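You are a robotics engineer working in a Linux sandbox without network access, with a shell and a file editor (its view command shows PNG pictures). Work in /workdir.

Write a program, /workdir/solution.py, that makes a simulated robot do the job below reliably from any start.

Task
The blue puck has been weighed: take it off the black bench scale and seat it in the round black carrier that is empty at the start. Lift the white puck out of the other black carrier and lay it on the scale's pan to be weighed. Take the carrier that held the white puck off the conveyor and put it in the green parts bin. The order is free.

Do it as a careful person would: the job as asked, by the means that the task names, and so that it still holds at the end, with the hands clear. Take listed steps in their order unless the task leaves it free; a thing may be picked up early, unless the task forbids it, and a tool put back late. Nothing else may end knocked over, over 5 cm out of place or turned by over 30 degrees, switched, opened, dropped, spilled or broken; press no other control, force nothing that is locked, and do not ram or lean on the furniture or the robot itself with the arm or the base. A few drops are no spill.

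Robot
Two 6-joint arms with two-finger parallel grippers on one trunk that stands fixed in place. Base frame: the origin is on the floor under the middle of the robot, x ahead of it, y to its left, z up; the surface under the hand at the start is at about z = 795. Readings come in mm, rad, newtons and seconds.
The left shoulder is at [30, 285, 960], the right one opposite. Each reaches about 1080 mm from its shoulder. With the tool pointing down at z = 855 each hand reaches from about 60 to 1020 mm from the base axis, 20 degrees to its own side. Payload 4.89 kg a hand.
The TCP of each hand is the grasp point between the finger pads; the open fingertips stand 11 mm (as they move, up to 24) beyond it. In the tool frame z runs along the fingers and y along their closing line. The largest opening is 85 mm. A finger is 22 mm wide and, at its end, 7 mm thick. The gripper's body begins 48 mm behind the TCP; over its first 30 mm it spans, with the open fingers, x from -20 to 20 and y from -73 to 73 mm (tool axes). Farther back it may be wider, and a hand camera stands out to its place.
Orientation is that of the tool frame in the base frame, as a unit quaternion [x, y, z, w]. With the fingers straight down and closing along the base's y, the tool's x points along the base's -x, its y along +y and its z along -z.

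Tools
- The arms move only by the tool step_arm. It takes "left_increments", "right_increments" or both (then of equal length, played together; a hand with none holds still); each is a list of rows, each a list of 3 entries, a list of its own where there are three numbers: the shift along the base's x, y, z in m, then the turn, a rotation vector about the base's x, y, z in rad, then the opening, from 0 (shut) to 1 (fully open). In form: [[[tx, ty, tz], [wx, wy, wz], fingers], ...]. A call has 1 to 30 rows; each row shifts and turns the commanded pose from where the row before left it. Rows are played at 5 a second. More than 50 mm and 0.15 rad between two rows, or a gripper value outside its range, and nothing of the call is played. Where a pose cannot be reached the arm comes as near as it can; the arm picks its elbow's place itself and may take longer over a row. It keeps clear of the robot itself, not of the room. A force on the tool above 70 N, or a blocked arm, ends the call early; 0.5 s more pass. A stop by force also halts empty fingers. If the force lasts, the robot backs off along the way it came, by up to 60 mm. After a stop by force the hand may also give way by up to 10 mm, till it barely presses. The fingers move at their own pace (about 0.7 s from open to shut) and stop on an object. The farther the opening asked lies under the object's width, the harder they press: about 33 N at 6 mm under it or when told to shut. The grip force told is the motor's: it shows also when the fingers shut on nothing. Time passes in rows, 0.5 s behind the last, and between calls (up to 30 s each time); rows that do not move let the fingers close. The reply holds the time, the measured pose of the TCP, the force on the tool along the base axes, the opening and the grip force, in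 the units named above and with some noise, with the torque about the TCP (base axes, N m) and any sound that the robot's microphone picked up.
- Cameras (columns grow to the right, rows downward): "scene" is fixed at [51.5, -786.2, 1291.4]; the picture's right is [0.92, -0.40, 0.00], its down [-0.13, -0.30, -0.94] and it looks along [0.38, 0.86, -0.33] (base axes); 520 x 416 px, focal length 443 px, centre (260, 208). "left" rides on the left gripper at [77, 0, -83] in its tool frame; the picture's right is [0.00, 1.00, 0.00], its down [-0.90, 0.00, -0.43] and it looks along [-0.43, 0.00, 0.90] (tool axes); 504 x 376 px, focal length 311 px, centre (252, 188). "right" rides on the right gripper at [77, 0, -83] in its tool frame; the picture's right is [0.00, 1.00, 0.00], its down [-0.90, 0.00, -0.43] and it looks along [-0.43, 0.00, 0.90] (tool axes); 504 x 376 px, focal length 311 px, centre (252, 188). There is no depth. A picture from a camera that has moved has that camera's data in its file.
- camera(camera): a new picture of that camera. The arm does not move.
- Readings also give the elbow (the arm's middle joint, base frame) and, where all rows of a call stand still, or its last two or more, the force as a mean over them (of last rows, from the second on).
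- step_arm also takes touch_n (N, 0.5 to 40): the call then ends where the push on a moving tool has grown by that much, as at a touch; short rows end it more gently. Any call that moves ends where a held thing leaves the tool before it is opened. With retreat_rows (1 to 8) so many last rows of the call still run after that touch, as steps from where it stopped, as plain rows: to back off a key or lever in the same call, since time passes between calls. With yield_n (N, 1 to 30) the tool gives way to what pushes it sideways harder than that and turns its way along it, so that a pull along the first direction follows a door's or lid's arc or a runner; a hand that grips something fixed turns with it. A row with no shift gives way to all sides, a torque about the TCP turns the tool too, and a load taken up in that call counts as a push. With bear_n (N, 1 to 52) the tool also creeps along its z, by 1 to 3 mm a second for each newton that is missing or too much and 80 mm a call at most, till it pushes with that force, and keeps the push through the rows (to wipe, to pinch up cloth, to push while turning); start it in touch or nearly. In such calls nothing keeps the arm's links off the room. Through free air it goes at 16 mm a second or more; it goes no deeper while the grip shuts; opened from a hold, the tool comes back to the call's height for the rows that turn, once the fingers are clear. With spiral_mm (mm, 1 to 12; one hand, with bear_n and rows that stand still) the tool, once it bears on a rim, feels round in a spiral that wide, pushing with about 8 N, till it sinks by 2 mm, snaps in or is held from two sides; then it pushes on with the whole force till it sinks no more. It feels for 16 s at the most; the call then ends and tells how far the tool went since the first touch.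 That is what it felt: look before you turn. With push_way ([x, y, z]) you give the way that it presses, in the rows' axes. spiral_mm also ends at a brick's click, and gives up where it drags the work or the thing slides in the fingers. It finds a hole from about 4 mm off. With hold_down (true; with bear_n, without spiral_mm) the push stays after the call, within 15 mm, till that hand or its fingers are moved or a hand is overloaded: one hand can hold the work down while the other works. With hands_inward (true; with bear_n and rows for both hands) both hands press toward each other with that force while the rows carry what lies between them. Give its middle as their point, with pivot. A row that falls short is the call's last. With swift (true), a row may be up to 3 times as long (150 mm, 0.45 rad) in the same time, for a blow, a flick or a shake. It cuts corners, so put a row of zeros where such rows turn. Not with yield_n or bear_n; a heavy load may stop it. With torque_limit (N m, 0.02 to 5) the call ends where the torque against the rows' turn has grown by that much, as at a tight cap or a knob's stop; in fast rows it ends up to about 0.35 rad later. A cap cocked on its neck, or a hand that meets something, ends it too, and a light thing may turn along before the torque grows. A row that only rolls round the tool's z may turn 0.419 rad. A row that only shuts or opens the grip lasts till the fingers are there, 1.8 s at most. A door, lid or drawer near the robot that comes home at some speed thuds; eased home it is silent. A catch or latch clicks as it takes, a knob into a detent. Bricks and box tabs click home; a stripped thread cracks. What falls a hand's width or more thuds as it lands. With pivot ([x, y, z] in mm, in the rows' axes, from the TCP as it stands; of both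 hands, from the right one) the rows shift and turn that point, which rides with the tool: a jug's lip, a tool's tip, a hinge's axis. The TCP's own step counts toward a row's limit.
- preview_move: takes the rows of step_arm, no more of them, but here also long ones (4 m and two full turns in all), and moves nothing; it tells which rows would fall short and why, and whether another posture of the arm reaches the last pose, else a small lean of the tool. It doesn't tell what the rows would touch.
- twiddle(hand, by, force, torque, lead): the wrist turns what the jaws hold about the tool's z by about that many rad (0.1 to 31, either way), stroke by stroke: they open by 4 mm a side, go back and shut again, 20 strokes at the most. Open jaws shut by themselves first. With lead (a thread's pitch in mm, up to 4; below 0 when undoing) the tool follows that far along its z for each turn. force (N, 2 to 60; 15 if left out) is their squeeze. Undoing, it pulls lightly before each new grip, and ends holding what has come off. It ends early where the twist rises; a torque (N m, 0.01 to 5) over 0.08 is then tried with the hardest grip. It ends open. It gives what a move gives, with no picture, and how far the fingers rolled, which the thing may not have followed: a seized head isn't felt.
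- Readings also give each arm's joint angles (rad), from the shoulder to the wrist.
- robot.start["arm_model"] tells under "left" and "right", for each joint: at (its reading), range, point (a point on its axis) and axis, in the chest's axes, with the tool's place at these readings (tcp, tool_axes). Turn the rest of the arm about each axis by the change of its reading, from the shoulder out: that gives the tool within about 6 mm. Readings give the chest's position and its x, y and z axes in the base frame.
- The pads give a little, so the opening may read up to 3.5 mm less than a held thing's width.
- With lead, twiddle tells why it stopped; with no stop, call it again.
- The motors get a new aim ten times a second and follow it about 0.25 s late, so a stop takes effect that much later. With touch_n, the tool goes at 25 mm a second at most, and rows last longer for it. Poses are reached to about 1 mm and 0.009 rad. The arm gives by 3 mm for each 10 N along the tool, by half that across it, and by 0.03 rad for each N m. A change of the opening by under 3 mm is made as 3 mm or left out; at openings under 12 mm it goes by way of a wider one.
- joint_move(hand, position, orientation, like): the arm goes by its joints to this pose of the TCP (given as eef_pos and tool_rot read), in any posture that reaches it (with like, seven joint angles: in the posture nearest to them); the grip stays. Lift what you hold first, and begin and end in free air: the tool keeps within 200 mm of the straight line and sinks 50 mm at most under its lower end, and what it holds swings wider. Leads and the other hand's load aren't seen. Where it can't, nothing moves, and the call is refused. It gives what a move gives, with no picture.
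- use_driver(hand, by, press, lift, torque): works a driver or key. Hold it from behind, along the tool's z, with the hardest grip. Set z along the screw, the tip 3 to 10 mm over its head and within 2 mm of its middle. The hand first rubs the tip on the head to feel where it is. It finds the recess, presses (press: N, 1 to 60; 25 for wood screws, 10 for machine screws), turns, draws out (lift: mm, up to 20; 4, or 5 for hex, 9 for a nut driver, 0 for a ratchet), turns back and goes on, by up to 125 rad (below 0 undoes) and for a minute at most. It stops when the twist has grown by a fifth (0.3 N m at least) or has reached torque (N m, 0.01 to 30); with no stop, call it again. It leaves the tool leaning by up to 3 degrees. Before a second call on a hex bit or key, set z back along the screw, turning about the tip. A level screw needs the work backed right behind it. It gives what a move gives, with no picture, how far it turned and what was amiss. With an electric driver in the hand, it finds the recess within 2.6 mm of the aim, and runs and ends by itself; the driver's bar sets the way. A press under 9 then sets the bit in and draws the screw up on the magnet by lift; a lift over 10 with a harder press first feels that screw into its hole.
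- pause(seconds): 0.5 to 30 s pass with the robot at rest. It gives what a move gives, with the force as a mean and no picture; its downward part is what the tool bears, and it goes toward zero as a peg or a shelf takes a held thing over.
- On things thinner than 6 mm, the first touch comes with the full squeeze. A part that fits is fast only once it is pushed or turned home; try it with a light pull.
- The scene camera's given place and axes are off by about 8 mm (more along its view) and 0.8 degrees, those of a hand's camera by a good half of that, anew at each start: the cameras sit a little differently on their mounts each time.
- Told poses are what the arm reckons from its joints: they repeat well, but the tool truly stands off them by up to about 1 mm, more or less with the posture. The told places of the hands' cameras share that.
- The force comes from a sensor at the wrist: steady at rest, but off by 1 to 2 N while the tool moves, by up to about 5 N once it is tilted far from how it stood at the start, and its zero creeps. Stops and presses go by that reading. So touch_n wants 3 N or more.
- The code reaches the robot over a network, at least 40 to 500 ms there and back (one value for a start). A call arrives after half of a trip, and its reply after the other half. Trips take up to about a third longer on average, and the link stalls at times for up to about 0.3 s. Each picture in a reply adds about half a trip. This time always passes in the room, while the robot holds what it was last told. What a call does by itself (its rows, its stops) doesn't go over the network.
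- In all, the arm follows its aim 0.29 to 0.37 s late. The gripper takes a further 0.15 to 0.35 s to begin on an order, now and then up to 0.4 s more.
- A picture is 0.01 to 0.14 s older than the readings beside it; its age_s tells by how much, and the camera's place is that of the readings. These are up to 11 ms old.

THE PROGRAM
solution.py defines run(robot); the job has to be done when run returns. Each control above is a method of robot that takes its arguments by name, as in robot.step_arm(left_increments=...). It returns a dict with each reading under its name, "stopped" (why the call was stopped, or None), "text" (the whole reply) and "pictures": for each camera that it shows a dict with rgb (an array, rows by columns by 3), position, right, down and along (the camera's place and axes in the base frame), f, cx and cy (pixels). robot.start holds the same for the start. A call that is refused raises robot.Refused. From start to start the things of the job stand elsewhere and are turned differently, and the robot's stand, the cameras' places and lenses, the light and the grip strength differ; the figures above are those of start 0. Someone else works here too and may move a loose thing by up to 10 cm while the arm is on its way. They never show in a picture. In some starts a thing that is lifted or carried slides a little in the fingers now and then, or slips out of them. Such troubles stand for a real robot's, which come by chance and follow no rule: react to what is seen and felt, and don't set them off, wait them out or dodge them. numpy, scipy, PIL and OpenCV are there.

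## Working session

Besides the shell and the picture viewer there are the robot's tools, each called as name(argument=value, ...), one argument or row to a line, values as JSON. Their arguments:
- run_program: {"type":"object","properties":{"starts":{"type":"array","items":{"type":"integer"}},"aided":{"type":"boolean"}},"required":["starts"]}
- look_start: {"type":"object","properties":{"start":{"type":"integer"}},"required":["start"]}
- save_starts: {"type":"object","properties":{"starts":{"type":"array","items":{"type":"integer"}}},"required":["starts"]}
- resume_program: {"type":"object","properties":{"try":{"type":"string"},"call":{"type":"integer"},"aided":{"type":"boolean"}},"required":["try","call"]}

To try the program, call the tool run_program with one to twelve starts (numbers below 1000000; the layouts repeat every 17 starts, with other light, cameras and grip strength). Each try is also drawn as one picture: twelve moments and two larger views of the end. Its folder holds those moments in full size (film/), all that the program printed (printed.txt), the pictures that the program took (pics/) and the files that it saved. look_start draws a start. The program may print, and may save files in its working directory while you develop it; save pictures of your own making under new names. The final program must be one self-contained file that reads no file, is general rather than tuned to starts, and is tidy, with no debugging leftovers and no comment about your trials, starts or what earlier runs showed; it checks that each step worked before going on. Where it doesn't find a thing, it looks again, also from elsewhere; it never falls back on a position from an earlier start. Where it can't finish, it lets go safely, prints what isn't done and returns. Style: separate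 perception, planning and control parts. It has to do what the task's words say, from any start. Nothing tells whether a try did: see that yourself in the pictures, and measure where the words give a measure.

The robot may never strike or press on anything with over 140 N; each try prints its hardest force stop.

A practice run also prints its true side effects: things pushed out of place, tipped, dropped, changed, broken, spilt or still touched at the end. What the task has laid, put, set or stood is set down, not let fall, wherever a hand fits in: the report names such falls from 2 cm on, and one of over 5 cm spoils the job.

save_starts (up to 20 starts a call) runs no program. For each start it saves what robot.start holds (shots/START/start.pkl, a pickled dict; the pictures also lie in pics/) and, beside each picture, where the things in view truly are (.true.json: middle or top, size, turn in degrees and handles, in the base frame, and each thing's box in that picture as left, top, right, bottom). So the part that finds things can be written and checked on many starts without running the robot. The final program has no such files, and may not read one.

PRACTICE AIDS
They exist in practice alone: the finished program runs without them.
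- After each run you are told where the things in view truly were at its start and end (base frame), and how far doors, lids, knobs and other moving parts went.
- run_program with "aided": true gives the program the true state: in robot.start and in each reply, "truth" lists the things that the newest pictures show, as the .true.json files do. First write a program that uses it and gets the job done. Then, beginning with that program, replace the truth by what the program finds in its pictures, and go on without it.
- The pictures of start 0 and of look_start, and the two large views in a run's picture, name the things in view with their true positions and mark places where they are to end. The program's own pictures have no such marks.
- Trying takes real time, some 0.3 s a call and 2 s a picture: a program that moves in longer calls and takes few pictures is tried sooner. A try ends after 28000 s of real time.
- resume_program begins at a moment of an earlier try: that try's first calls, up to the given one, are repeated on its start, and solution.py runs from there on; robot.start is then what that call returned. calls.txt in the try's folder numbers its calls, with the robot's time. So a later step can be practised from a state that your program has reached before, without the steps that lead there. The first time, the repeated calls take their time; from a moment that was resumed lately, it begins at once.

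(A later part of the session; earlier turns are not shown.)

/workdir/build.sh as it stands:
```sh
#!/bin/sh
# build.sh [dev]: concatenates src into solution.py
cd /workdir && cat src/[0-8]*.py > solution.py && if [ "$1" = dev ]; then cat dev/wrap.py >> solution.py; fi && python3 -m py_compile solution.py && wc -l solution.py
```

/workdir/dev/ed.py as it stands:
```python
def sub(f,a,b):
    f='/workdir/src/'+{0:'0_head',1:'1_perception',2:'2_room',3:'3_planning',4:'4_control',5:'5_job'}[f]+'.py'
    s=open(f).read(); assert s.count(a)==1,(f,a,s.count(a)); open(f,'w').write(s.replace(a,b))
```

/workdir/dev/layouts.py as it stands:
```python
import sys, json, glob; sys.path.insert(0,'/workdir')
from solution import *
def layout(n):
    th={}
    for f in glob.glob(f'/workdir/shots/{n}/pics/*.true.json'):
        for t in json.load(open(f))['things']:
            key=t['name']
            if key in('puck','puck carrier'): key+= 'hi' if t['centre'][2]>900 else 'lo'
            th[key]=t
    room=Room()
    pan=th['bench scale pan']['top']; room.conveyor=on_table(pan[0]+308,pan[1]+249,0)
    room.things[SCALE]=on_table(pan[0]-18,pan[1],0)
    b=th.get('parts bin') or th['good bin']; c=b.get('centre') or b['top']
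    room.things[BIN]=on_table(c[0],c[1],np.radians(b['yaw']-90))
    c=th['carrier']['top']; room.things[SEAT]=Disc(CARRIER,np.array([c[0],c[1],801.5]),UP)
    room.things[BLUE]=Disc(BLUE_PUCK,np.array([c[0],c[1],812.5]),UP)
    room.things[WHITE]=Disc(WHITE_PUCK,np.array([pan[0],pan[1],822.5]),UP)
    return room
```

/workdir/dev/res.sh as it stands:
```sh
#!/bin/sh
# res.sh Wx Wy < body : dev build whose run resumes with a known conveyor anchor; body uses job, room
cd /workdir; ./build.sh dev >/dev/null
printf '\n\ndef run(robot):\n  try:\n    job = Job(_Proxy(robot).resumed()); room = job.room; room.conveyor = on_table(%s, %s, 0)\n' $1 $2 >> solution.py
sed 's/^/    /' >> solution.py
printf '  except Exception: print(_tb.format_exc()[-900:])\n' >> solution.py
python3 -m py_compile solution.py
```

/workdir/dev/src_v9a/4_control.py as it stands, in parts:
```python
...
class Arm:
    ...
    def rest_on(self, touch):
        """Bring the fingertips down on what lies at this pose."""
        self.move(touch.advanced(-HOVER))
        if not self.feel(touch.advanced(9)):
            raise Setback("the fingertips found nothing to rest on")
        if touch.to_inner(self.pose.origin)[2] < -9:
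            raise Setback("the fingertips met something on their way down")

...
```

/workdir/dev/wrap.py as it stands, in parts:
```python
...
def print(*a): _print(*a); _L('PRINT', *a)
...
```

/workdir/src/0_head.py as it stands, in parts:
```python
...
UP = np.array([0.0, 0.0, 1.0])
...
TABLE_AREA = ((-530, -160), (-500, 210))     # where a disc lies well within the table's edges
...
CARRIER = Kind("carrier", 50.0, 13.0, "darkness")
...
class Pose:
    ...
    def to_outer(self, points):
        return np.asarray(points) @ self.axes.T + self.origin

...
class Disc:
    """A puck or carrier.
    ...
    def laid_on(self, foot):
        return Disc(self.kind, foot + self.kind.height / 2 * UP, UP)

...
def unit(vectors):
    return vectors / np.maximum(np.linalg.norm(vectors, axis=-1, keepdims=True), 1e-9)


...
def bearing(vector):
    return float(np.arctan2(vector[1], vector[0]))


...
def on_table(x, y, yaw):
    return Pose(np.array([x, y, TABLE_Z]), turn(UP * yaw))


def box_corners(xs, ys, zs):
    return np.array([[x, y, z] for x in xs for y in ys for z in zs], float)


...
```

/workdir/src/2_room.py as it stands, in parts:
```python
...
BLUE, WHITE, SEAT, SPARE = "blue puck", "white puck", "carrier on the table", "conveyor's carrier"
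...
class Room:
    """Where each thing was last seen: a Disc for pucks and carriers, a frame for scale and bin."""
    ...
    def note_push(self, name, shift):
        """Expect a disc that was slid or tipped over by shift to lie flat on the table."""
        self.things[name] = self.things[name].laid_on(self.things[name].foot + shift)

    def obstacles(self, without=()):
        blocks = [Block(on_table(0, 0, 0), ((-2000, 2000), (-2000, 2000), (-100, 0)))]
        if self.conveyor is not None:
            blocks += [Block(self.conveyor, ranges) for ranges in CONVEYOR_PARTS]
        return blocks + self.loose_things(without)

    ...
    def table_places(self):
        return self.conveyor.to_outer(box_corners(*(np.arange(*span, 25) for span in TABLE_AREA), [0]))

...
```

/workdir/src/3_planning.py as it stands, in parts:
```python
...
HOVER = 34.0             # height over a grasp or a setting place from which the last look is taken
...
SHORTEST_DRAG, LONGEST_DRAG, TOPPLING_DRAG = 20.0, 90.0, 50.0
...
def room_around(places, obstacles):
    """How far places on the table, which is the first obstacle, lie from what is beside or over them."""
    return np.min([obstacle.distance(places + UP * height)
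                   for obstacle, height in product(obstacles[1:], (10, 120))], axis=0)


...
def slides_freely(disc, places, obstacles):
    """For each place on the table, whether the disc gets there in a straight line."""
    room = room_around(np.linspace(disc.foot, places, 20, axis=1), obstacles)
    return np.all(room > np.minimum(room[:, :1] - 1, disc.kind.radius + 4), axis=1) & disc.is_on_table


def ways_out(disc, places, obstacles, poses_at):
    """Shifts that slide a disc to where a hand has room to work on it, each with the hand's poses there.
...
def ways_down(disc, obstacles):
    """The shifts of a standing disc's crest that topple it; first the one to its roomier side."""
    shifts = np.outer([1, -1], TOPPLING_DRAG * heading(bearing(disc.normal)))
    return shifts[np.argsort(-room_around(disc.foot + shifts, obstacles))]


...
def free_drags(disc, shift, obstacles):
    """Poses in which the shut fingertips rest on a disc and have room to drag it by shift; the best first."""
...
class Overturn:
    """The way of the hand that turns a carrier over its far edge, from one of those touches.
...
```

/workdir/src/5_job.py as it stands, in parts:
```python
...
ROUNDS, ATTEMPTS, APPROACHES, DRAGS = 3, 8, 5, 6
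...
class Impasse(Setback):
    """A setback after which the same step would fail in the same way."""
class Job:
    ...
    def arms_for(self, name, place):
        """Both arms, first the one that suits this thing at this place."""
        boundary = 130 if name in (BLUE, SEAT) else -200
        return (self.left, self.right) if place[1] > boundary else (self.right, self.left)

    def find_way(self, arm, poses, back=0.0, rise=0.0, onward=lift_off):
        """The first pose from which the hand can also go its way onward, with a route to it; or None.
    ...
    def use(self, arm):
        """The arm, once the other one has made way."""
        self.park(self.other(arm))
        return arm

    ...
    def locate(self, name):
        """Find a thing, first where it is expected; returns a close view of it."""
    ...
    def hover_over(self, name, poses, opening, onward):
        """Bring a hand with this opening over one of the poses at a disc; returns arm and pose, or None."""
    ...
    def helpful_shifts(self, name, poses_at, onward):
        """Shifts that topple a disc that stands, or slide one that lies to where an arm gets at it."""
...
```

```bash
cd /workdir/dev; PYTHONPATH=. python3 - <<'E'
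from ed import sub
sub(0,'''from scipy.optimize import minimize
''','''from scipy.optimize import minimize
from scipy.sparse.csgraph import dijkstra
''')
sub(0,'''TABLE_AREA = ((-530, -160), (-500, 210))     # where a disc lies well within the table's edges
''','''TABLE_AREA = ((-530, -160), (-500, 210))     # where a disc lies well within the table's edges
PLACE_SPACING = 25.0
''')
sub(2,'''        return self.conveyor.to_outer(box_corners(*(np.arange(*span, 25) for span in TABLE_AREA), [0]))''',
'''        xs, ys = (np.arange(*span, PLACE_SPACING) for span in TABLE_AREA)
        return self.conveyor.to_outer(box_corners(xs, ys, [0]))''')
sub(3,'''disc.kind.radius + 4), axis=1) & disc.is_on_table''','''disc.kind.radius + 2), axis=1) & disc.is_on_table''')
sub(3,'''    """Shifts that slide a disc to where a hand has room to work on it, each with the hand's poses there.

    poses_at(disc) lists such poses. Short shifts and those with a wide choice of poses come first.
    """
    shifts = sorted(places[slides_freely(disc, places, obstacles)] - disc.foot, key=np.linalg.norm)
    ways = ((shift, poses) for shift in shifts if np.linalg.norm(shift) > SHORTEST_DRAG
            and (poses := poses_at(disc.laid_on(disc.foot + shift))))
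    while batch := list(islice(ways, 16)):
        yield from sorted(batch, key=lambda way: np.linalg.norm(way[0]) - 60 * np.log(len(way[1])))
''','''    """Ways to slide a disc to where a hand has room for it: the first shift, the place, and the poses there.

    poses_at(disc) lists such poses. Short ways and those with a wide choice of poses come first.
    """
    apart = np.linalg.norm(places - disc.foot, axis=1) > SHORTEST_DRAG
    stops = np.vstack([disc.foot, places[apart & (room_around(places, obstacles) > disc.kind.radius + 2)]])
    spans = np.linalg.norm(stops[:, None] - stops, axis=-1)
    linked = spans < 1.5 * PLACE_SPACING
    linked[0] = slides_freely(disc, stops, obstacles)
    lengths, previous = dijkstra(spans * linked, indices=0, return_predecessors=True)

    def first_shift(stop):
        if previous[stop] > 0:
            return first_shift(previous[stop])
        return unit(stops[stop] - disc.foot) * min(spans[0, stop], LONGEST_DRAG)

    ends = ((stop, poses) for stop in np.argsort(lengths) if previous[stop] >= 0
            and (poses := poses_at(disc.laid_on(stops[stop]))))
    while batch := list(islice(ends, 16)):
        for stop, poses in sorted(batch, key=lambda end: lengths[end[0]] - 60 * np.log(len(end[1]))):
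            yield first_shift(stop), stops[stop], poses
''')
sub(3,'''landing, axis=1).min() < 25 and slides_freely(carrier, landing, obstacles):''','''landing, axis=1).min() < 25 and slides_freely(carrier, landing, obstacles):''')
sub(5,'''        for shift, poses in ways_out(disc, self.room.table_places(), obstacles, poses_at):
            arm = self.use(self.arms_for(name, disc.foot + shift)[0])
            if self.find_way(arm, poses, back=HOVER, onward=onward):
                yield unit(shift) * min(np.linalg.norm(shift), LONGEST_DRAG)
''','''        for shift, place, poses in ways_out(disc, self.room.table_places(), obstacles, poses_at):
            if self.find_way(self.use(self.arms_for(name, place)[0]), poses, back=HOVER, onward=onward):
                yield shift
''')
sub(5,"ROUNDS, ATTEMPTS, APPROACHES, DRAGS = 3, 8, 5, 6","ROUNDS, ATTEMPTS, APPROACHES, DRAGS = 3, 8, 5, 8")
E
./res.sh 846 164 < b_139.txt
cat > t25.py <<'E'
from layouts import *
import time
room=Room(); room.conveyor=on_table(846,164,0)
exec(''.join(open('b_139.txt').readlines()[:4]))
obs=room.obstacles(); P=room.table_places()
for f in [(692,169),(679,254)]:
    d=Disc(CARRIER,np.array([*f,801.5]),UP); t=time.time()
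    for shift,place,poses in islice(ways_out(d,P,obs,partial(free_overturns,room,SPARE)),32):
        print(f,shift.round()[:2],place[:2],sorted({int(round(np.degrees(bearing(Overturn(p).way)))) for p in poses}),len(poses),round(time.time()-t))
E
python3 t25.py
```

```text
(692, 169) [-26.  45.] [666. 214.] [105] 2 6
(692, 169) [-26.  -5.] [666. 164.] [105] 1 6
(692, 169) [-26.  20.] [666. 189.] [105] 1 6
(692, 169) [-26.  70.] [666. 239.] [105] 1 6
(692, 169) [-24.  87.] [666. 264.] [120] 1 6
(692, 169) [-41.  80.] [591. 364.] [-180, -165] 5 6
(692, 169) [-49.  76.] [566. 364.] [-180, -165] 6 6
(692, 169) [-46.  77.] [591. 339.] [165] 3 6
(692, 169) [-55.  71.] [541. 364.] [-180, -165] 6 6
(692, 169) [-54.  72.] [566. 339.] [165] 3 6
(692, 169) [-60.  67.] [516. 364.] [-180, -165] 6 6
(692, 169) [-60.  67.] [491. 364.] [-180, -165, -150] 8 6
(692, 169) [-42.  80.] [616. 314.] [150] 1 6
(692, 169) [-60.  67.] [491. 339.] [-180, -165, 165] 8 6
(692, 169) [-51.  74.] [591. 314.] [150] 1 6
(692, 169) [-60.  67.] [541. 339.] [165] 2 6
(692, 169) [-60.  67.] [466. 364.] [-180, -165, -150, 180] 11 11
(692, 169) [-60.  67.] [466. 339.] [-180, -165, 165] 11 11
(692, 169) [-60.  67.] [441. 364.] [-180, -165, -150, 180] 12 11
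(692, 169) [-60.  67.] [441. 339.] [-180, -165, -150, 165] 12 11
(692, 169) [-60.  67.] [416. 364.] [-150, -135] 6 11
(692, 169) [-60.  67.] [416. 339.] [-150, 15] 5 11
(692, 169) [-60.  67.] [391. 364.] [-135, 0] 6 11
(692, 169) [-60.  67.] [416. 314.] [15, 30] 5 11
(692, 169) [-60.  67.] [391. 339.] [-135, 15] 6 11
(692, 169) [-60.  67.] [366. 339.] [-120, 0, 15] 9 11
(692, 169) [-60.  67.] [366. 364.] [-120, 0] 7 11
(692, 169) [-60.  67.] [341. 364.] [-105, -15, 0] 9 11
(692, 169) [-60.  67.] [341. 339.] [-105, 0, 15] 10 11
(692, 169) [-60.  67.] [391. 314.] [15, 30] 5 11
(692, 169) [-60.  67.] [366. 314.] [15, 30] 6 11
(692, 169) [-60.  67.] [341. 314.] [-105, 15, 30] 9 11
(679, 254) [-13. -40.] [666. 214.] [105] 2 7
(679, 254) [-56.  70.] [591. 364.] [-180, -165] 5 7
(679, 254) [-64.  63.] [566. 364.] [-180, -165] 6 7
(679, 254) [-65.  63.] [591. 339.] [165] 3 7
(679, 254) [-13. -65.] [666. 189.] [105] 1 7
(679, 254) [-70.  56.] [541. 364.] [-180, -165] 6 7
(679, 254) [-72.  54.] [566. 339.] [165] 3 7
(679, 254) [-63.  60.] [616. 314.] [150] 1 7
(679, 254) [-75.  50.] [516. 364.] [-180, -165] 6 7
(679, 254) [-13. -89.] [666. 164.] [105] 1 7
(679, 254) [-75.  50.] [491. 364.] [-180, -165, -150] 8 7
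(679, 254) [-75.  50.] [466. 364.] [-180, -165, -150, 180] 11 7
(679, 254) [-74.  51.] [591. 314.] [150] 1 7
(679, 254) [-75.  50.] [491. 339.] [-180, -165, 165] 8 7
(679, 254) [-75.  50.] [466. 339.] [-180, -165, 165] 11 7
(679, 254) [-72.  54.] [541. 339.] [165] 2 7
(679, 254) [-75.  50.] [441. 364.] [-180, -165, -150, 180] 12 12
(679, 254) [-75.  50.] [441. 339.] [-180, -165, -150, 165] 12 12
(679, 254) [-75.  50.] [416. 364.] [-150, -135] 6 12
(679, 254) [-75.  50.] [416. 339.] [-150, 15] 5 12
(679, 254) [-75.  50.] [391. 364.] [-135, 0] 6 12
(679, 254) [-75.  50.] [416. 314.] [15, 30] 5 12
(679, 254) [-75.  50.] [391. 339.] [-135, 15] 6 12
(679, 254) [-75.  50.] [366. 339.] [-120, 0, 15] 9 12
(679, 254) [-75.  50.] [366. 364.] [-120, 0] 7 12
(679, 254) [-75.  50.] [341. 364.] [-105, -15, 0] 9 12
(679, 254) [-75.  50.] [341. 339.] [-105, 0, 15] 10 12
(679, 254) [-75.  50.] [391. 314.] [15, 30] 5 12
(679, 254) [-75.  50.] [366. 314.] [15, 30] 6 12
(679, 254) [-75.  50.] [341. 314.] [-105, 15, 30] 9 12
(679, 254) [-75.  50.] [316. 364.] [-90, -15, 0] 9 12
(679, 254) [-75.  50.] [341. 289.] [30, 45] 6 12
```

```bash
cd /workdir/dev; PYTHONPATH=. python3 - <<'E'
from ed import sub
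sub(5,'''    def helpful_shifts(self, name, poses_at, onward):
        """Shifts that topple a disc that stands, or slide one that lies to where an arm gets at it."""
        disc, obstacles = self.room.things[name], self.room.obstacles(without=[name])
        if disc.stands:
            yield from ways_down(disc, obstacles)
            return
        for shift, place, poses in ways_out(disc, self.room.table_places(), obstacles, poses_at):
            if self.find_way(self.use(self.arms_for(name, place)[0]), poses, back=HOVER, onward=onward):
                yield shift

    def draw_out(self, name, poses_at, onward):
        """Topple or slide a disc that no hand gets at; returns whether that was tried."""
        if self.room.things[name].stands:
            self.locate(name)
        disc = self.room.things[name]
        for shift in islice(self.helpful_shifts(name, poses_at, onward), APPROACHES):
            touches = free_drags(disc, shift, self.room.obstacles(without=[name]))
            if hovering := self.hover_over(name, touches, 0.0, partial(dragging, shift)):
                arm, touch = hovering
                arm.rest_on(touch)
                (arm.topple if disc.stands else arm.drag)(shift)
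                self.room.note_push(name, shift)
                self.locate(name)
                return True
        return False
''','''    def draw_out(self, name, plan, onward, bad_places):
        """Topple a disc that stands, or slide one that lies toward a place where a hand gets at it.

        Returns whether that could be tried.
        """
        room = self.room
        if room.things[name].stands:
            self.locate(name)
        disc, obstacles = room.things[name], room.obstacles(without=[name])
        shifts = ways_down(disc, obstacles) if disc.stands else (
            shift for shift, place, poses in ways_out(room, name, plan, bad_places)
            if self.find_way(self.use(self.arms_for(name, place)[0]), poses, back=HOVER, onward=onward))
        for shift in islice(shifts, APPROACHES):
            touches = free_drags(disc, shift, obstacles)
            if hovering := self.hover_over(name, touches, 0.0, partial(dragging, shift)):
                arm, touch = hovering
                arm.rest_on(touch)
                (arm.topple if disc.stands else arm.drag)(shift)
                room.note_push(name, shift)
                self.locate(name)
                return True
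        return False
''')
sub(5,'''        room, poses_at = self.room, partial(plan, self.room, name)
        confirmed, drags = False, iter(range(DRAGS, -1, -1))
        for _ in range(APPROACHES):
            while (hovering := self.hover_over(name, poses_at(room.things[name]), opening, onward)) is None:
                if not (next(drags) and self.draw_out(name, poses_at, onward)):
                    raise Impasse(f"no hand can get at the {name}")
''','''        room, confirmed, bad_places = self.room, False, []
        for _ in range(APPROACHES):
            while not (hovering := self.hover_over(name, plan(room, name, room.things[name]), opening, onward)):
                bad_places.append(room.things[name].foot)
                if len(bad_places) > DRAGS or not self.draw_out(name, plan, onward, bad_places):
                    raise Impasse(f"no hand can get at the {name}")
''')
sub(5,"ROUNDS, ATTEMPTS, APPROACHES, DRAGS = 3, 8, 5, 8","ROUNDS, ATTEMPTS, APPROACHES, DRAGS = 3, 8, 5, 10")
sub(3,'''def ways_out(disc, places, obstacles, poses_at):
    """Ways to slide a disc to where a hand has room for it: the first shift, the place, and the poses there.

    poses_at(disc) lists such poses. Short ways and those with a wide choice of poses come first.
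    """
    apart =''','''def ways_out(room, name, plan, bad_places):
    """Ways to slide a disc to where the plan has poses for a hand: first shift, place, and those poses.

    Short ways and those with a wide choice of poses come first; none ends near one of the bad places.
    """
    disc, places, obstacles = room.things[name], room.table_places(), room.obstacles(without=[name])
    apart =''')
sub(3,'''    ends = ((stop, poses) for stop in np.argsort(lengths) if previous[stop] >= 0
            and (poses := poses_at(disc.laid_on(stops[stop]))))
''','''    ends = ((stop, poses) for stop in np.argsort(lengths) if previous[stop] >= 0
            and np.linalg.norm(stops[stop] - bad_places, axis=1).min() > SHORTEST_DRAG
            and (poses := plan(room, name, disc.laid_on(stops[stop]))))
''')
E
./res.sh 846 164 < b_139.txt; awk 'length>110' ../src/*.py
```

```text
            while not (hovering := self.hover_over(name, plan(room, name, room.things[name]), opening, onward)):
```

resume_program(
  try="068_start139",
  call=139,
)

```text
start 139: the program ran to its end; ended at 509 s after 171 calls; force stops 0; side effects: none; picture: runs/070_start139/film.png
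truly, at the start (base frame, mm): puck middle [538.0, -85.0, 822.0], turned -90.0 degrees; carrier top [483.0, -320.0, 803.0], turned -7.0 degrees; puck middle [846.0, 164.0, 963.0], turned -90.0 degrees; bench scale pan top [538.0, -85.0, 813.0], turned -90.0 degrees; puck carrier middle [846.0, 164.0, 952.0], turned -90.0 degrees; good bin top [488.0, 154.0, 799.0], turned -163.0 degrees; parts bin middle [488.0, 154.0, 857.0], turned -163.0 degrees; puck carrier middle [483.0, -320.0, 801.0], turned -7.0 degrees; bench scale tare button middle [434.0, -140.0, 814.0], slid to -0.0 (shut 0.0, open 2.0); start button middle [739.0, -305.0, 874.0], slid to -0.0 (shut 0.0, open 4.0); stop button middle [739.0, -367.0, 874.0], slid to -0.0 (shut 0.0, open 4.0); bench scale middle [520.0, -85.0, 804.0], turned -90.0 degrees; reset button middle [739.0, -429.0, 874.0], slid to -0.0 (shut 0.0, open 4.0)
truly, at the end (base frame, mm): puck middle [483.0, -320.0, 812.0], turned -86.0 degrees; carrier top [483.0, -320.0, 803.0], turned -7.0 degrees; puck middle [538.0, -85.0, 822.0], turned -90.0 degrees; bench scale pan top [538.0, -85.0, 813.0], turned -90.0 degrees; puck carrier middle [693.0, 164.0, 801.0], turned -103.0 degrees; good bin top [488.0, 154.0, 799.0], turned -163.0 degrees; parts bin middle [488.0, 154.0, 857.0], turned -163.0 degrees; stop button middle [739.0, -367.0, 874.0], slid to -0.0 (shut 0.0, open 4.0); reset button middle [739.0, -429.0, 874.0], slid to -0.0 (shut 0.0, open 4.0); start button middle [739.0, -305.0, 874.0], slid to -0.0 (shut 0.0, open 4.0); puck carrier middle [483.0, -320.0, 801.0], turned -7.0 degrees
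truly, parts that move: bench scale tare button slides from 0 (shut) to 2 (open) mm: -0 at the start, -0 to -0 on the way, -0 at the end; start button slides from 0 (shut) to 4 (open) mm: -0 at the start, -0 to -0 on the way, -0 at the end; stop button slides from 0 (shut) to 4 (open) mm: -0 at the start, -0 to -0 on the way, -0 at the end; reset button slides from 0 (shut) to 4 (open) mm: -0 at the start, -0 to -0 on the way, -0 at the end
Setback: the fingers missed the conveyor's carrier.
Setback: the fingers missed the conveyor's carrier.
Setback: the fingers missed the conveyor's carrier.
Setback: the fingers missed the conveyor's carrier.
Setback: the fingers missed the conveyor's carrier.
Setback: the fingers missed the conveyor's carrier.
Setback: the fingers missed the conveyor's carrier.
Setback: the fingers missed the conveyor's carrier.
False
```

```bash
cd /workdir; cut -c1-200 runs/070_start139/log.txt | head -60
```

```text
2 t220.4 left 7  [692.5, 165.8, 1004.6] yaw 0 tip 0 F [0.0, -0.5, -0.2] o 85.1 
4 PIC 0 left [692.4, 165.6, 1004.5]  | 
   spot conveyor's carrier [692.9, 168.9, 799.3] tilt 0 sup 0.93 0.0s
6 t225.9 left 7  [452.8, 146.9, 1196.4] yaw 0 tip 0 F [0.4, 0.0, -0.3] o 85.1 
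8 PIC 1 left [453.2, 147.0, 1196.5]  | 
   spot bin [489.6, 151.2, 795.0] yaw 107.2 0.2s
9 t231.8 left 1  [453.2, 147.0, 1196.5] yaw 0 tip 0 F [0.4, 0.0, -0.2] o 24.9 
11 t235.8 left 12  [654.5, 147.3, 859.9] yaw -60 tip 0 F [0.2, -0.4, 0.8] o 24.9 
13 PIC 2 left [654.7, 147.4, 859.6]  | 
   spot conveyor's carrier [692.0, 168.8, 804.1] tilt 0 sup 0.91 0.1s
14 t239.3 left 1  [653.9, 147.2, 863.3] yaw -60 tip 0 F [0.3, -0.1, 0.2] o 24.9 
15 t242.9 left 13 {'touch_n': 4.0} [653.9, 147.2, 831.4] yaw -60 tip 0 F [0.2, -0.3, 1.1] o 24.9 stopped in row 13 (left hand): the force on the tool changed by as much as was a
16 t244.3 left 1  [653.9, 147.2, 831.4] yaw -60 tip 0 F [0.3, -0.3, 0.5] o 24.9 
17 t246.2 left 1  [653.8, 147.2, 831.4] yaw -60 tip 0 F [-0.1, -0.3, 0.7] o 0.0 
PRINT Setback: the fingers missed the conveyor's carrier.
18 t247.9 left 1  [653.8, 147.2, 831.8] yaw -60 tip 0 F [0.0, -0.4, 0.3] o 14.0 
19 t249.2 left 1  [654.3, 147.1, 851.7] yaw -60 tip 0 F [-0.1, -0.3, -0.3] o 14.0 
21 t252.8 left 10  [693.3, 163.0, 1013.3] yaw 0 tip 0 F [0.1, -0.3, -0.3] o 14.0 
22 t255.1 left 1  [693.1, 163.0, 1013.2] yaw 0 tip 0 F [0.1, -0.3, -0.2] o 85.1 
24 PIC 3 left [693.1, 163.0, 1013.2]  | 
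   spot conveyor's carrier [689.1, 164.5, 803.9] tilt 0 sup 0.92 0.0s
26 t260.4 left 7  [453.6, 146.6, 1193.0] yaw 0 tip 0 F [0.2, -0.1, -0.5] o 85.1 
28 PIC 4 left [453.9, 146.7, 1193.0]  | 
   spot bin [490.2, 152.1, 795.0] yaw 107.1 0.1s
29 t265.7 left 1  [453.9, 146.7, 1193.0] yaw 0 tip 0 F [0.5, -0.2, -0.3] o 25.2 
31 t270.1 left 14  [647.1, 175.8, 863.4] yaw 75 tip 0 F [0.3, -0.5, 0.2] o 25.2 
33 PIC 5 left [646.8, 175.7, 863.1]  | 
   spot conveyor's carrier [689.5, 166.0, 804.9] tilt 0 sup 0.86 0.1s
34 t273.7 left 1  [647.0, 177.4, 865.3] yaw 75 tip 0 F [-0.1, -0.6, 0.1] o 25.2 
35 t277.3 left 13 {'touch_n': 4.0} [646.7, 177.8, 831.4] yaw 75 tip 0 F [0.0, -0.3, 1.3] o 25.2 stopped in row 13 (left hand): the force on the tool changed by as much as was a
36 t278.6 left 1  [646.7, 177.7, 831.5] yaw 75 tip 0 F [0.1, -0.3, 0.7] o 25.2 
37 t280.5 left 1  [646.8, 177.7, 831.8] yaw 75 tip 0 F [-0.1, -0.1, 0.4] o 0.0 
PRINT Setback: the fingers missed the conveyor's carrier.
38 t282.2 left 1  [646.8, 177.7, 831.8] yaw 75 tip 0 F [-0.2, -0.4, 0.4] o 14.0 
39 t283.5 left 1  [646.8, 177.9, 851.7] yaw 75 tip 0 F [0.1, -0.6, -0.4] o 14.0 
41 t287.6 left 12  [690.2, 159.9, 1014.1] yaw 0 tip 0 F [0.2, 0.1, -0.3] o 14.0 
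42 t289.7 left 1  [690.3, 159.4, 1014.8] yaw 0 tip 0 F [0.0, -0.3, -0.3] o 85.1 
44 PIC 6 left [690.3, 159.4, 1014.8]  | 
   spot conveyor's carrier [688.6, 163.5, 803.7] tilt 0 sup 0.90 0.0s
46 t294.9 left 7  [455.4, 147.7, 1193.2] yaw 0 tip 0 F [0.0, 0.2, -0.1] o 85.1 
48 PIC 7 left [455.7, 147.4, 1192.8]  | 
   spot bin [489.4, 151.7, 795.0] yaw 107.1 0.1s
49 t300.5 left 1  [455.6, 147.4, 1192.8] yaw 0 tip 0 F [0.1, 0.2, -0.4] o 25.2 
51 t304.9 left 14  [645.7, 174.6, 863.4] yaw 75 tip 0 F [0.0, 0.0, 0.2] o 25.2 
53 PIC 8 left [645.4, 174.5, 863.3]  | 
   spot conveyor's carrier [688.8, 165.3, 805.3] tilt 0 sup 0.95 0.0s
54 t308.4 left 1  [646.8, 177.4, 865.7] yaw 75 tip 0 F [0.0, 0.1, 0.0] o 25.2 
55 t312.0 left 13 {'touch_n': 4.0} [647.4, 175.9, 831.4] yaw 75 tip 0 F [-0.1, -0.4, 1.0] o 25.2 stopped in row 13 (left hand): the force on the tool changed by as much as was a
56 t313.3 left 1  [647.4, 175.9, 831.4] yaw 75 tip 0 F [0.1, 0.0, 0.5] o 25.2 
57 t315.2 left 1  [646.5, 175.9, 831.6] yaw 75 tip 0 F [-0.1, 0.2, -0.1] o 0.0 
PRINT Setback: the fingers missed the conveyor's carrier.
58 t316.9 left 1  [646.6, 175.9, 831.9] yaw 75 tip 0 F [0.1, 0.1, 0.9] o 14.0 
59 t318.2 left 1  [646.6, 175.6, 852.3] yaw 75 tip 0 F [-0.1, -0.3, -0.2] o 14.0 
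61 t322.1 left 12  [689.4, 161.0, 1013.8] yaw 0 tip 0 F [-0.1, 0.2, -0.1] o 14.0 
62 t324.3 left 1  [689.5, 161.0, 1013.8] yaw 0 tip 0 F [0.0, 0.0, -0.1] o 85.1 
64 PIC 9 left [689.5, 161.0, 1013.8]  | 
   spot conveyor's carrier [686.8, 164.1, 803.9] tilt 0 sup 0.90 0.1s
66 t329.8 left 7  [454.2, 146.3, 1193.3] yaw 0 tip 0 F [0.0, -0.4, -0.1] o 85.1 
68 PIC 10 left [454.6, 146.4, 1193.2]  | 
   spot bin [489.5, 151.7, 795.0] yaw 107.2 0.2s
```

```bash
cd /workdir; cat src/1_perception.py
```

```text
# ======================================================================================
# Perception
# ======================================================================================

def camera_pose(picture):
    axes = np.column_stack([picture["right"], picture["down"], picture["along"]])
    return Pose(np.array(picture["position"], float), Rotation.from_matrix(axes).as_matrix())


class View:
    """A hand camera's picture, with the pose of the tool and the camera's place on it."""

    def __init__(self, picture, tool, mount, opening):
        self.picture, self.tool, self.opening = picture, tool, opening
        self.camera = tool @ mount
        self.focal = picture["f"]
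        self.middle = np.array([picture["cx"], picture["cy"]]) - 0.5
        self.rgb = cv2.GaussianBlur(picture["rgb"].astype(np.float32), (0, 0), 0.7)
        self.hidden = np.zeros(self.rgb.shape[:2], np.uint8)
        tip, half = fingertip_reach(opening), opening / 2
        for side in (-1, 1):
            for xs, ys, zs in (((-12, 12), (half - 1, half + 15), (tip - 39, tip + 1)),
                               ((-19, 19), (half - 2, half + 42), (tip - 62, tip - 38))):
                self.hide(tool.to_outer(box_corners(xs, side * np.array(ys), zs)))

    @cached_property
    def brightness(self):
        return self.rgb.mean(axis=2)

    @cached_property
    def darkness(self):
        return -self.rgb[..., 1]

    @cached_property
    def balanced(self):
        """The colours with the camera's cast taken out, as judged from pale, greyish areas."""
        pixels = self.rgb[::4, ::4].reshape(-1, 3)
        low, high = pixels.min(axis=1), pixels.max(axis=1)
        grey = pixels[(low > 60) & (high < 250) & (high - low < 0.2 * high)]
        if len(grey) < 200:
            return self.rgb
        return self.rgb / np.median(grey / grey.mean(axis=1, keepdims=True), axis=0)

    @cached_property
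    def blueness(self):
        return self.balanced[..., 2] - self.balanced[..., 0]

    @cached_property
    def greenness(self):
        red, green, blue = np.moveaxis(self.balanced, 2, 0)
        return (green - np.maximum(red, blue)) / (green + 15)

    def project(self, points, camera=None):
        seen = (camera or self.camera).to_inner(points)
        return self.middle + self.focal * seen[..., :2] / np.maximum(seen[..., 2:], 5.0)

    def pixels_per_mm(self, point):
        return self.focal / np.linalg.norm(point - self.camera.origin)

    def onto_level(self, pixels, z):
        """Where the rays of these pixels meet the level plane at z."""
        slopes = (np.asarray(pixels, float) - self.middle) / self.focal
        rays = np.concatenate([slopes, np.ones_like(slopes[..., :1])], -1) @ self.camera.axes.T
        depth = (self.camera.origin[2] - z) / np.maximum(-rays[..., 2:], 0.5)
        return self.camera.origin + rays * depth

    def hide(self, points):
        """Mark what lies behind the convex body with these corners as not seen."""
        cv2.fillConvexPoly(self.hidden, cv2.convexHull(self.project(points).round().astype(np.int32)), 1)

    def hide_disc(self, disc, margin=1.5):
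        radius, half = disc.kind.radius + margin, disc.kind.height / 2
        self.hide(np.vstack([disc.circle(radius, half), disc.circle(radius, -half)]))

    def frames(self, pixels):
        rows, columns = self.hidden.shape
        return np.all((pixels >= 2) & (pixels <= [columns - 3, rows - 3]), axis=-1)

    def shows(self, pixels):
        return self.frames(pixels) & (sample(self.hidden, pixels) == 0)

    def level_at(self, channel, points):
        """The median of a channel over those of the points that are in view, or NaN."""
        pixels = self.project(points)
        values = sample(getattr(self, channel), pixels)[self.shows(pixels)]
        return float(np.median(values)) if len(values) else np.nan

    def from_above(self, channel, z, cell):
        """The channel's slopes redrawn on the level plane at z, and each cell's place."""
        rows, columns = self.hidden.shape
        corners = self.onto_level([[0, 0], [columns, 0], [0, rows], [columns, rows]], z)
        low, high = corners.min(axis=0), corners.max(axis=0)
        xs, ys = np.meshgrid(np.arange(low[0], high[0], cell), np.arange(low[1], high[1], cell))
        places = np.stack([xs, ys, np.full_like(xs, z)], axis=-1)
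        pixels = self.project(places)
        blur = 0.4 * cell * self.focal / (self.camera.origin[2] - z)
        image = sample(cv2.GaussianBlur(getattr(self, channel), (0, 0), blur), pixels)
        shown = cv2.erode(self.shows(pixels).astype(np.uint8), np.ones((3, 3), np.uint8))
        return soft_slopes(image, blur=0.8) * shown[..., None], places


def sample(image, pixels):
    grid = np.asarray(pixels, np.float32).reshape(len(pixels), -1, 2)
    values = cv2.remap(image, grid, None, cv2.INTER_LINEAR, borderMode=cv2.BORDER_REPLICATE)
    return values.reshape(np.shape(pixels)[:-1])


def soft_slopes(image, blur):
    """The image's gradient, with all clear edges brought to about the same strength."""
    image = cv2.GaussianBlur(image, (0, 0), blur)
    slopes = np.stack([cv2.Sobel(image, -1, 1, 0), cv2.Sobel(image, -1, 0, 1)], axis=-1) / 8
    return slopes / (np.linalg.norm(slopes, axis=-1, keepdims=True) + 2.0)


def edge_slopes(image, pixels, normals, reach):
    """How steeply the image falls along each normal, at half-pixel offsets within reach."""
    offsets = np.arange(-reach - 1, reach + 1.01, 0.5)
    lines = pixels[:, None] + offsets[:, None] * normals[:, None]
    sideways = normals[:, None, ::-1] * [1.5, -1.5]
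    profile = sum(sample(image, lines + k * sideways) for k in (-1, 0, 1)) / 3
    return offsets[1:-1], profile[:, :-2] - profile[:, 2:]


def steepest(offsets, slopes):
    """The offset and steepness of each line's best edge; nearer edges are preferred."""
    nearness = 1 - 0.4 * (offsets / offsets[-1]) ** 2
    peaks = (slopes[:, 1:-1] >= slopes[:, :-2]) & (slopes[:, 1:-1] >= slopes[:, 2:])
    best = np.argmax(np.where(peaks, (slopes * nearness)[:, 1:-1], 0), axis=1) + 1
    rows = np.arange(len(slopes))
    before, top, after = (slopes[rows, best + k] for k in (-1, 0, 1))
    nudge = np.clip(0.5 * (before - after) / np.minimum(before - 2 * top + after, -1e-6), -0.5, 0.5)
    return offsets[best] + 0.5 * nudge, top * peaks[rows, best - 1]


def fit_edges(image, outline, start, spread, reach):
    """Move a model's outline, by up to about reach pixels, onto the edges in an image.

    outline(values) gives the model's pixels, their outward normals and which of them are in
    view; spread says how far each value may be expected to lie from its start.
    Returns the values and the share of the outline in view that lies on an edge.
    """
    start, spread = np.asarray(start, float), np.asarray(spread, float)
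    values, first = start.copy(), max(4.0, round(reach))
    for reach in (first, first, max(3.0, first // 2), 3.0, 2.0, 2.0):
        pixels, normals, shown = outline(values)
        if shown.sum() < 16:
            return values, 0.0
        moved = [outline(values + step)[0] - pixels for step in np.diag(spread * 1e-3)]
        jacobian = np.column_stack([np.sum(m * normals, axis=1)[shown] * 1e3 for m in moved])
        offsets, steepness = steepest(*edge_slopes(image, pixels[shown], normals[shown], reach))
        clear = np.clip(steepness / max(0.5 * np.median(steepness), 2.0), 0, 1) ** 2
        step = np.zeros(len(values))
        for width in (reach, reach / 2, reach / 4, reach / 4):
            weights = clear / (1 + ((offsets - jacobian @ step) / width) ** 2) ** 2
            step = np.linalg.solve(jacobian.T * weights @ jacobian + np.eye(len(values)),
                                   jacobian.T * weights @ offsets - (values - start) / spread)
        values = values + step * spread
    pixels, normals = pixels[shown], normals[shown]
    along = edge_slopes(image, pixels, normals[:, ::-1] * [1, -1], 0.0)[1][:, 1]
    on_edge = np.abs(offsets - jacobian @ step) < 1.0
    return values, float(np.mean(on_edge & (steepness > 1.5) & (np.abs(along) < 0.3 * steepness)))


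def prism_outline(view, top, bottom):
    """Both face loops of a flat body in the picture; shown are the points that bound it."""
    loops = [view.project(top), view.project(bottom)]
    normals = []
    for loop in loops:
        across = unit(np.roll(loop, -1, axis=0) - np.roll(loop, 1, axis=0))[:, ::-1] * [1, -1]
        normals.append(across * np.sign(np.sum(across * (loop - loop.mean(axis=0)))))
    top_bounds = np.sum((loops[0] - loops[1]) * normals[0], axis=1) >= 0
    pixels = np.vstack(loops)
    return pixels, np.vstack(normals), np.concatenate([top_bounds, ~top_bounds]) & view.shows(pixels)


def match_outline(slopes, points, normals):
    """For each cell, how well the slopes around it fall outward across this outline."""
    size = int(np.abs(points).max()) + 2
    kernel = np.zeros((2 * size + 1, 2 * size + 1, 2), np.float32)
    cells = np.round(points).astype(int) + size
    np.add.at(kernel, (cells[:, 1], cells[:, 0]), -normals / len(points))
    return sum(cv2.filter2D(slopes[..., k], -1, kernel[..., k], borderType=cv2.BORDER_CONSTANT)
               for k in (0, 1))


# ---- The camera's true place on the hand ----------------------------------------------

# Edges of an open finger pad, from the middle of its inner tip edge (tool axes, y outward):
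# one end, the other end, and the way in which the picture gets darker.
PAD_EDGES = np.array([
    [(-10.9, 0, -33), (-10.9, 0, -6), (1, 0, 0)],
    [(-6, 0, -0.3), (6, 0, -0.3), (0, 0, -1)],
    [(11, 1.45, -35), (11, 1.45, -6), (0, -1, 0)],
    [(11, 6.6, -35), (11, 6.6, -18), (0, 1, 0)],
    [(11, 2.5, -37.8), (11, 6, -37.8), (0, 0, -1)],
    [(11, 0.5, -3.7), (11, 5, -3.7), (0, 0, -1)],
    [(8, 0, -37.7), (-8, 0, -37.7), (0, 0, -1)],
    [(7, 2.5, -37.8), (7, 6, -37.8), (-1, 0, 0)]])


def calibrate_mount(view, brightness):
    """The camera's place on the tool at which the open finger pads match their picture."""
    told = view.tool.inverse() @ view.camera
    points = np.linspace(PAD_EDGES[:, 0], PAD_EDGES[:, 1], 10, axis=1)
    points = points + [0, view.opening / 2, fingertip_reach(view.opening)]
    points, darker = (np.concatenate([part, part * [1, -1, 1]]) for part in (points, PAD_EDGES[:, 2:]))

    def mount_at(values):
        return Pose(told.origin + values[:3], turn(values[3:]) @ told.axes)

    def outline(values):
        pixels, beside = (view.project(part, mount_at(values)) for part in (points, points + darker))
        across = unit(pixels[:, -1:] - pixels[:, :1])[..., ::-1] * [1, -1]
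        normals = across * np.sign(np.sum(across * (beside - pixels), axis=-1, keepdims=True))
        return pixels.reshape(-1, 2), normals.reshape(-1, 2), view.frames(pixels).ravel()

    slopes = soft_slopes(brightness, blur=2.0)
    shifts = box_corners(*[np.arange(-18, 18.1, 1.5)] * 3)
    pixels = view.project(points.reshape(-1, 3)[::2] - shifts[:, None], told)
    normals = outline(np.zeros(6))[1][::2]
    scores = -sum(sample(slopes[..., k], pixels) * view.frames(pixels) @ normals[:, k] for k in (0, 1))
    values, _ = fit_edges(brightness, outline, [*shifts[np.argmax(scores)], 0, 0, 0],
                          [5, 5, 5, 0.002, 0.002, 0.002], reach=5)
    return mount_at(values)


# ---- Pucks and carriers ---------------------------------------------------------------

def disc_outline(view, disc, sunk=0.0):
    """The disc's outline, without the lowest part of its wall up to the height sunk."""
    radius, half = disc.kind.radius - 0.2, disc.kind.height / 2 - 0.5
    return prism_outline(view, disc.circle(radius, half), disc.circle(radius, min(sunk - half, half)))


def fit_disc(view, guess, slack, tilt_slack=0.003, height_slack=15.0, sunk=0.0):
    """Fit a disc that lies within about slack of the guess to its outline in the picture.

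    A glossy or shaded wall may blend with the ground; then the outline of the top fits better.
    """
    def disc_at(values):
        normal = turn_between(UP, guess.normal) @ turn([*values[3:], 0]) @ UP
        return replace(guess, centre=values[:3], normal=normal)

    def fit(sunk):
        values, support = fit_edges(getattr(view, guess.kind.channel),
                                    lambda values: disc_outline(view, disc_at(values), sunk),
                                    [*guess.centre, 0, 0], [15, 15, height_slack, tilt_slack, tilt_slack],
                                    slack * view.pixels_per_mm(guess.centre))
        return replace(disc_at(values), support=support)

    whole = fit(sunk)
    if whole.support > 0.93:
        return whole
    top = fit(guess.kind.height)
    return top if top.support > whole.support + 0.06 else whole


def fit_lying(view, guess, slack):
    """Fit a disc as lying level, unless it fits clearly better leaning."""
    level = fit_disc(view, replace(guess, normal=UP), slack)
    if level.support > 0.9 and guess.tilt < 0.02:
        return level
    leaning = fit_disc(view, guess if guess.tilt > 0.02 else level, slack, tilt_slack=0.3)
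    return leaning if leaning.support > level.support + 0.12 else level


def fit_on_table(view, guess, slack):
    """Fit a disc that is known to lie flat on the table."""
    centre = view.onto_level(view.project(guess.centre), TABLE_Z + guess.kind.height / 2)
    return fit_disc(view, replace(guess, centre=centre, normal=UP), slack, height_slack=0.1)


def fit_held(view, expected):
    """The disc between the fingers, which may have slid from where it is expected; or None."""
    best = fit_disc(view, expected, slack=4)
    for sink, sideways in product((5, 10, 0, 15), (0, -6, 6)):
        if best.support > 0.8:
            break
        guess = replace(expected, centre=expected.centre - sink * UP + sideways * view.tool.axes[:, 0])
        best = max(best, fit_disc(view, guess, slack=5, tilt_slack=0.15), key=lambda disc: disc.support)
    return best if best.support > 0.6 else None


def circle_guesses(view, kind, lowest, highest):
    """Places between two heights where a level circle of the kind's size shows, best first."""
    normals = np.array([heading(a)[:2] for a in np.linspace(0, 2 * np.pi, 200, endpoint=False)])
    cell, found = kind.radius / 12, []
    camera_z = view.camera.origin[2]
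    z = lowest + kind.height / 2
    while z < min(highest + kind.height, camera_z - 70):
        slopes, places = view.from_above(kind.channel, z, cell)
        score = match_outline(slopes, normals * kind.radius / cell, normals)
        peaks = (score >= cv2.dilate(score, np.ones((9, 9), np.uint8))) & (score > 0.27)
        found += zip(score[peaks], places[peaks])
        z += 0.05 * (camera_z - z)
    guesses = []
    for _, place in sorted(found, key=lambda item: -item[0]):
        ray = unit(place - view.camera.origin)
        if all(np.linalg.norm(np.cross(other - view.camera.origin, ray)) > 12 for other in guesses):
            guesses.append(place)
    return guesses[:8]


def standing_guesses(view, kind):
    """Discs on their rims on the table whose outlines show in the picture, best first."""
    slopes = soft_slopes(getattr(view, kind.channel), blur=1.5) * (view.hidden == 0)[..., None]
    shifts = box_corners(*[np.arange(-36, 37, 4)] * 2, [0])[:, :2]
    rows, columns = view.hidden.shape
    found = []
    for middle in product(range(56, columns, 66), range(56, rows, 66)):
        centre = view.onto_level(middle, TABLE_Z + kind.radius)
        matches = []
        for yaw in np.radians(np.arange(0, 180, 15)):
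            pixels, normals, shown = disc_outline(view, Disc(kind, centre, heading(yaw)))
            scores = -sum(sample(slopes[..., k], pixels + shifts[:, None]) @ (normals[:, k] * shown)
                          for k in (0, 1)) / 72
            matches.append((scores.max(), *(middle + shifts[np.argmax(scores)]), yaw))
        found.append(max(matches))
    return [Disc(kind, view.onto_level(pixel, TABLE_Z + kind.radius), heading(yaw))
            for score, *pixel, yaw in sorted(found, reverse=True)[:6] if score > 0.3]


def looks_like(view, disc):
    """Whether the disc's upper side has the colour of its kind."""
    radius, half = disc.kind.radius, disc.kind.height / 2
    if disc.kind is CARRIER:
        rim = disc.circle(radius - 4, half)
        around = view.level_at("darkness", disc.circle(radius + 12, -half))
        return view.level_at("darkness", rim) > 0.8 * around and view.level_at("greenness", rim) < 0.15
    face = np.vstack([disc.circle(radius * share, half) for share in (0.2, 0.5, 0.8)])
    if disc.stands:
        face = np.array(sorted(disc.circle(radius, 0), key=lambda point: -point[2])[:18])
    brightness = view.level_at("brightness", face)
    blue = view.level_at("blueness", face) / (brightness + 10)
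    if disc.kind is BLUE_PUCK:
        return blue > 0.4
    if disc.stands:
        pixels, normals, shown = disc_outline(view, disc)
        around = sample(view.brightness, pixels + 5 * normals)[shown]
        return abs(blue) < 0.15 and np.mean(brightness > 1.08 * around) > 0.9
    patchy = any(view.level_at("brightness", part) < 0.6 * brightness for part in np.split(face, 36))
    return abs(blue) < 0.15 and brightness > np.median(view.brightness) and not patchy


def is_convincing(view, disc, least_shown):
    share_shown = disc_outline(view, disc)[2].sum() / 72
    return disc.support > 0.72 and disc.support * share_shown > least_shown and looks_like(view, disc)


def find_discs(view, kind, lowest, highest):
    """All discs of a kind that lie between two heights in the picture, the surest first."""
    discs = []
    for place in circle_guesses(view, kind, lowest, highest):
        disc = fit_lying(view, Disc(kind, place, UP), slack=7)
        margin = 6 + 0.04 * (view.camera.origin[2] - disc.centre[2])
        if is_convincing(view, disc, least_shown=0.45) and lowest - margin < disc.lowest < highest + margin:
            discs.append(disc)
    discs.sort(key=lambda disc: -disc.support)
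    return [disc for i, disc in enumerate(discs)
            if all(flat_distance(disc.centre, other.centre) > kind.radius for other in discs[:i])]


def find_standing(view, kind):
    """All pucks of a kind that stand on their rims on the table."""
    discs = [fit_disc(view, guess, slack=6, tilt_slack=0.2, height_slack=1.0)
             for guess in standing_guesses(view, kind)]
    return [disc for disc in discs if disc.stands and abs(disc.lowest - TABLE_Z) < 5
            and is_convincing(view, disc, least_shown=0.6)]


# ---- The scale ------------------------------------------------------------------------

def rectangle(length, width, count):
    """Points along a rectangle's sides, short of its corners, and their outward normals."""
    outward = np.repeat([heading(side * np.pi / 2) for side in range(4)], count, axis=0)
    along = np.cross(UP, outward) * np.tile(np.linspace(-0.8, 0.8, count), 4)[:, None]
    return (outward + along) * [length / 2, width / 2, 0], outward


def find_scale(view):
    """The frame of a dark slab with a pale display near its -x end, or None."""
    rim, rim_normals = rectangle(SCALE_LENGTH - 1.5, SCALE_WIDTH - 1, 24)
    display, display_normals = rectangle(*DISPLAY_SIZE, 12)
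    display = display - [DISPLAY_OFFSET, 0, 0]
    cell, matches = 5.0, []
    slopes, places = view.from_above("darkness", TABLE_Z + SCALE_HEIGHT, cell)
    for yaw in np.radians(np.arange(0, 360, 4)):
        axes = turn(UP * yaw)[:2]
        score = match_outline(slopes, np.vstack([rim, display]) @ axes.T / cell,
                              np.vstack([rim_normals, -display_normals]) @ axes.T)
        matches.append((score.max(), *places.reshape(-1, 3)[np.argmax(score)][:2], yaw))

    def outline(values):
        top = on_table(*values).shifted(UP * SCALE_HEIGHT)
        body = prism_outline(view, top.to_outer(rim - UP), top.to_outer(rim - 11 * UP))
        pixels, normals, shown = prism_outline(view, *[top.to_outer(display)] * 2)
        return [np.concatenate(pair) for pair in zip(body, (pixels, -normals, shown))]

    score, *start = max(matches)
    values, support = fit_edges(view.darkness, outline, start, [8, 8, 0.05],
                                8 * view.pixels_per_mm(on_table(*start).origin))
    top = on_table(*values).shifted(UP * SCALE_HEIGHT)
    pale = view.level_at("brightness", top.to_outer(0.8 * display - [0.2 * DISPLAY_OFFSET, 0, 0]))
    dark = view.level_at("brightness", top.to_outer(0.8 * rim))
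    return on_table(*values) if score > 0.5 and support > 0.5 and pale > 1.6 * dark else None


# ---- The bin --------------------------------------------------------------------------

def bin_slabs():
    """The bin's floor and walls as x, y and z ranges in its own frame; x points to the low wall."""
    x, y, top = BIN_LENGTH / 2, BIN_WIDTH / 2, BIN_HEIGHT
    return [((-x, x), (-y, y), (0, BIN_FLOOR)),
            ((-x, x), (-y, BIN_WALL - y), (0, top)), ((-x, x), (y - BIN_WALL, y), (0, top)),
            ((-x, BIN_WALL - x), (-y, y), (0, top)), ((x - BIN_WALL, x), (-y, y), (0, BIN_FRONT_HEIGHT))]


def find_bin(view, expected=None):
    """The frame in which the bin best covers the picture's large green patch, or None."""
    contours = cv2.findContours((view.greenness > 0.14).astype(np.uint8), cv2.RETR_EXTERNAL,
                                cv2.CHAIN_APPROX_NONE)[0]
    patch = max(contours, key=cv2.contourArea, default=None)
    if patch is None or cv2.contourArea(patch) < 4000:
        return None
    seen = view.hidden == 0
    green = cv2.drawContours(np.zeros_like(view.hidden), [patch], -1, 1, -1).astype(bool) & seen
    corners = np.array([box_corners(*slab) for slab in bin_slabs()])

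    def mismatch(values):
        drawn = np.zeros_like(view.hidden)
        for slab in view.project(on_table(*values).to_outer(corners)):
            cv2.fillConvexPoly(drawn, cv2.convexHull((slab * 8).astype(np.int32)), 1, shift=3)
        return np.count_nonzero((drawn.view(bool) & seen) ^ green) / green.sum()

    def settle(start, rounds):
        simplex = np.vstack([start, start + np.diag([15, 15, 0.12])])
        return minimize(mismatch, start, method="Nelder-Mead",
                        options={"initial_simplex": simplex, "maxfev": rounds})

    if expected is not None and mismatch([*expected.origin[:2], expected.yaw]) < 0.03:
        return expected
    x, y, _ = view.onto_level(patch[:, 0], TABLE_Z + 0.8 * BIN_HEIGHT).mean(axis=0)
    rough = sorted((settle(np.array([x, y, yaw]), 40) for yaw in np.arange(12) * np.pi / 6),
                   key=lambda fit: fit.fun)
    best = min((settle(fit.x, 100) for fit in rough[:3]), key=lambda fit: fit.fun)
    return on_table(*best.x) if best.fun < 0.2 else None


def find_leaning(view, frame):
    """Roughly, a carrier whose black shape leans on the outside of the bin's walls; or None."""
    black = np.float32((view.greenness < 0.07) & (view.brightness < 0.65 * np.median(view.brightness)))

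    def leaning(tilt, wall_error):
        gap, _, z = Disc(CARRIER, wall_error * heading(0), turn([0, tilt, 0]) @ UP).corners.max(axis=0)
        return [Disc(CARRIER, place + z * UP, outward * np.sin(tilt) + UP * np.cos(tilt)).carried_by(frame)
                for place, outward in zip(*rectangle(BIN_LENGTH + 2 * gap, BIN_WIDTH + 2 * gap, 40))]

    def contrast(disc):
        pixels, normals, shown = disc_outline(view, disc)
        margin = 5 * view.pixels_per_mm(disc.centre) * normals
        return (sample(black, pixels - margin) - sample(black, pixels + margin)) @ shown / 72

    ways = product(np.radians([58, 68, 78]), (-4, 0, 4))
    best = max((disc for way in ways for disc in leaning(*way)), key=contrast)
    return best if contrast(best) > 0.55 else None


def shows_black_in_bin(view, frame):
    """Whether something black, lying in whatever way, covers part of the bin's floor."""
    xs, ys = (np.arange(15 - size / 2, size / 2 - 15, 2) for size in (BIN_LENGTH, BIN_WIDTH))
    pixels = view.project(frame.to_outer(box_corners(xs, ys, [BIN_FLOOR])))
    brightness, greenness = sample(view.brightness, pixels), sample(view.greenness, pixels)
    return np.mean(view.shows(pixels) & (greenness < 0.07) & (brightness < np.median(brightness))) > 0.03
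```

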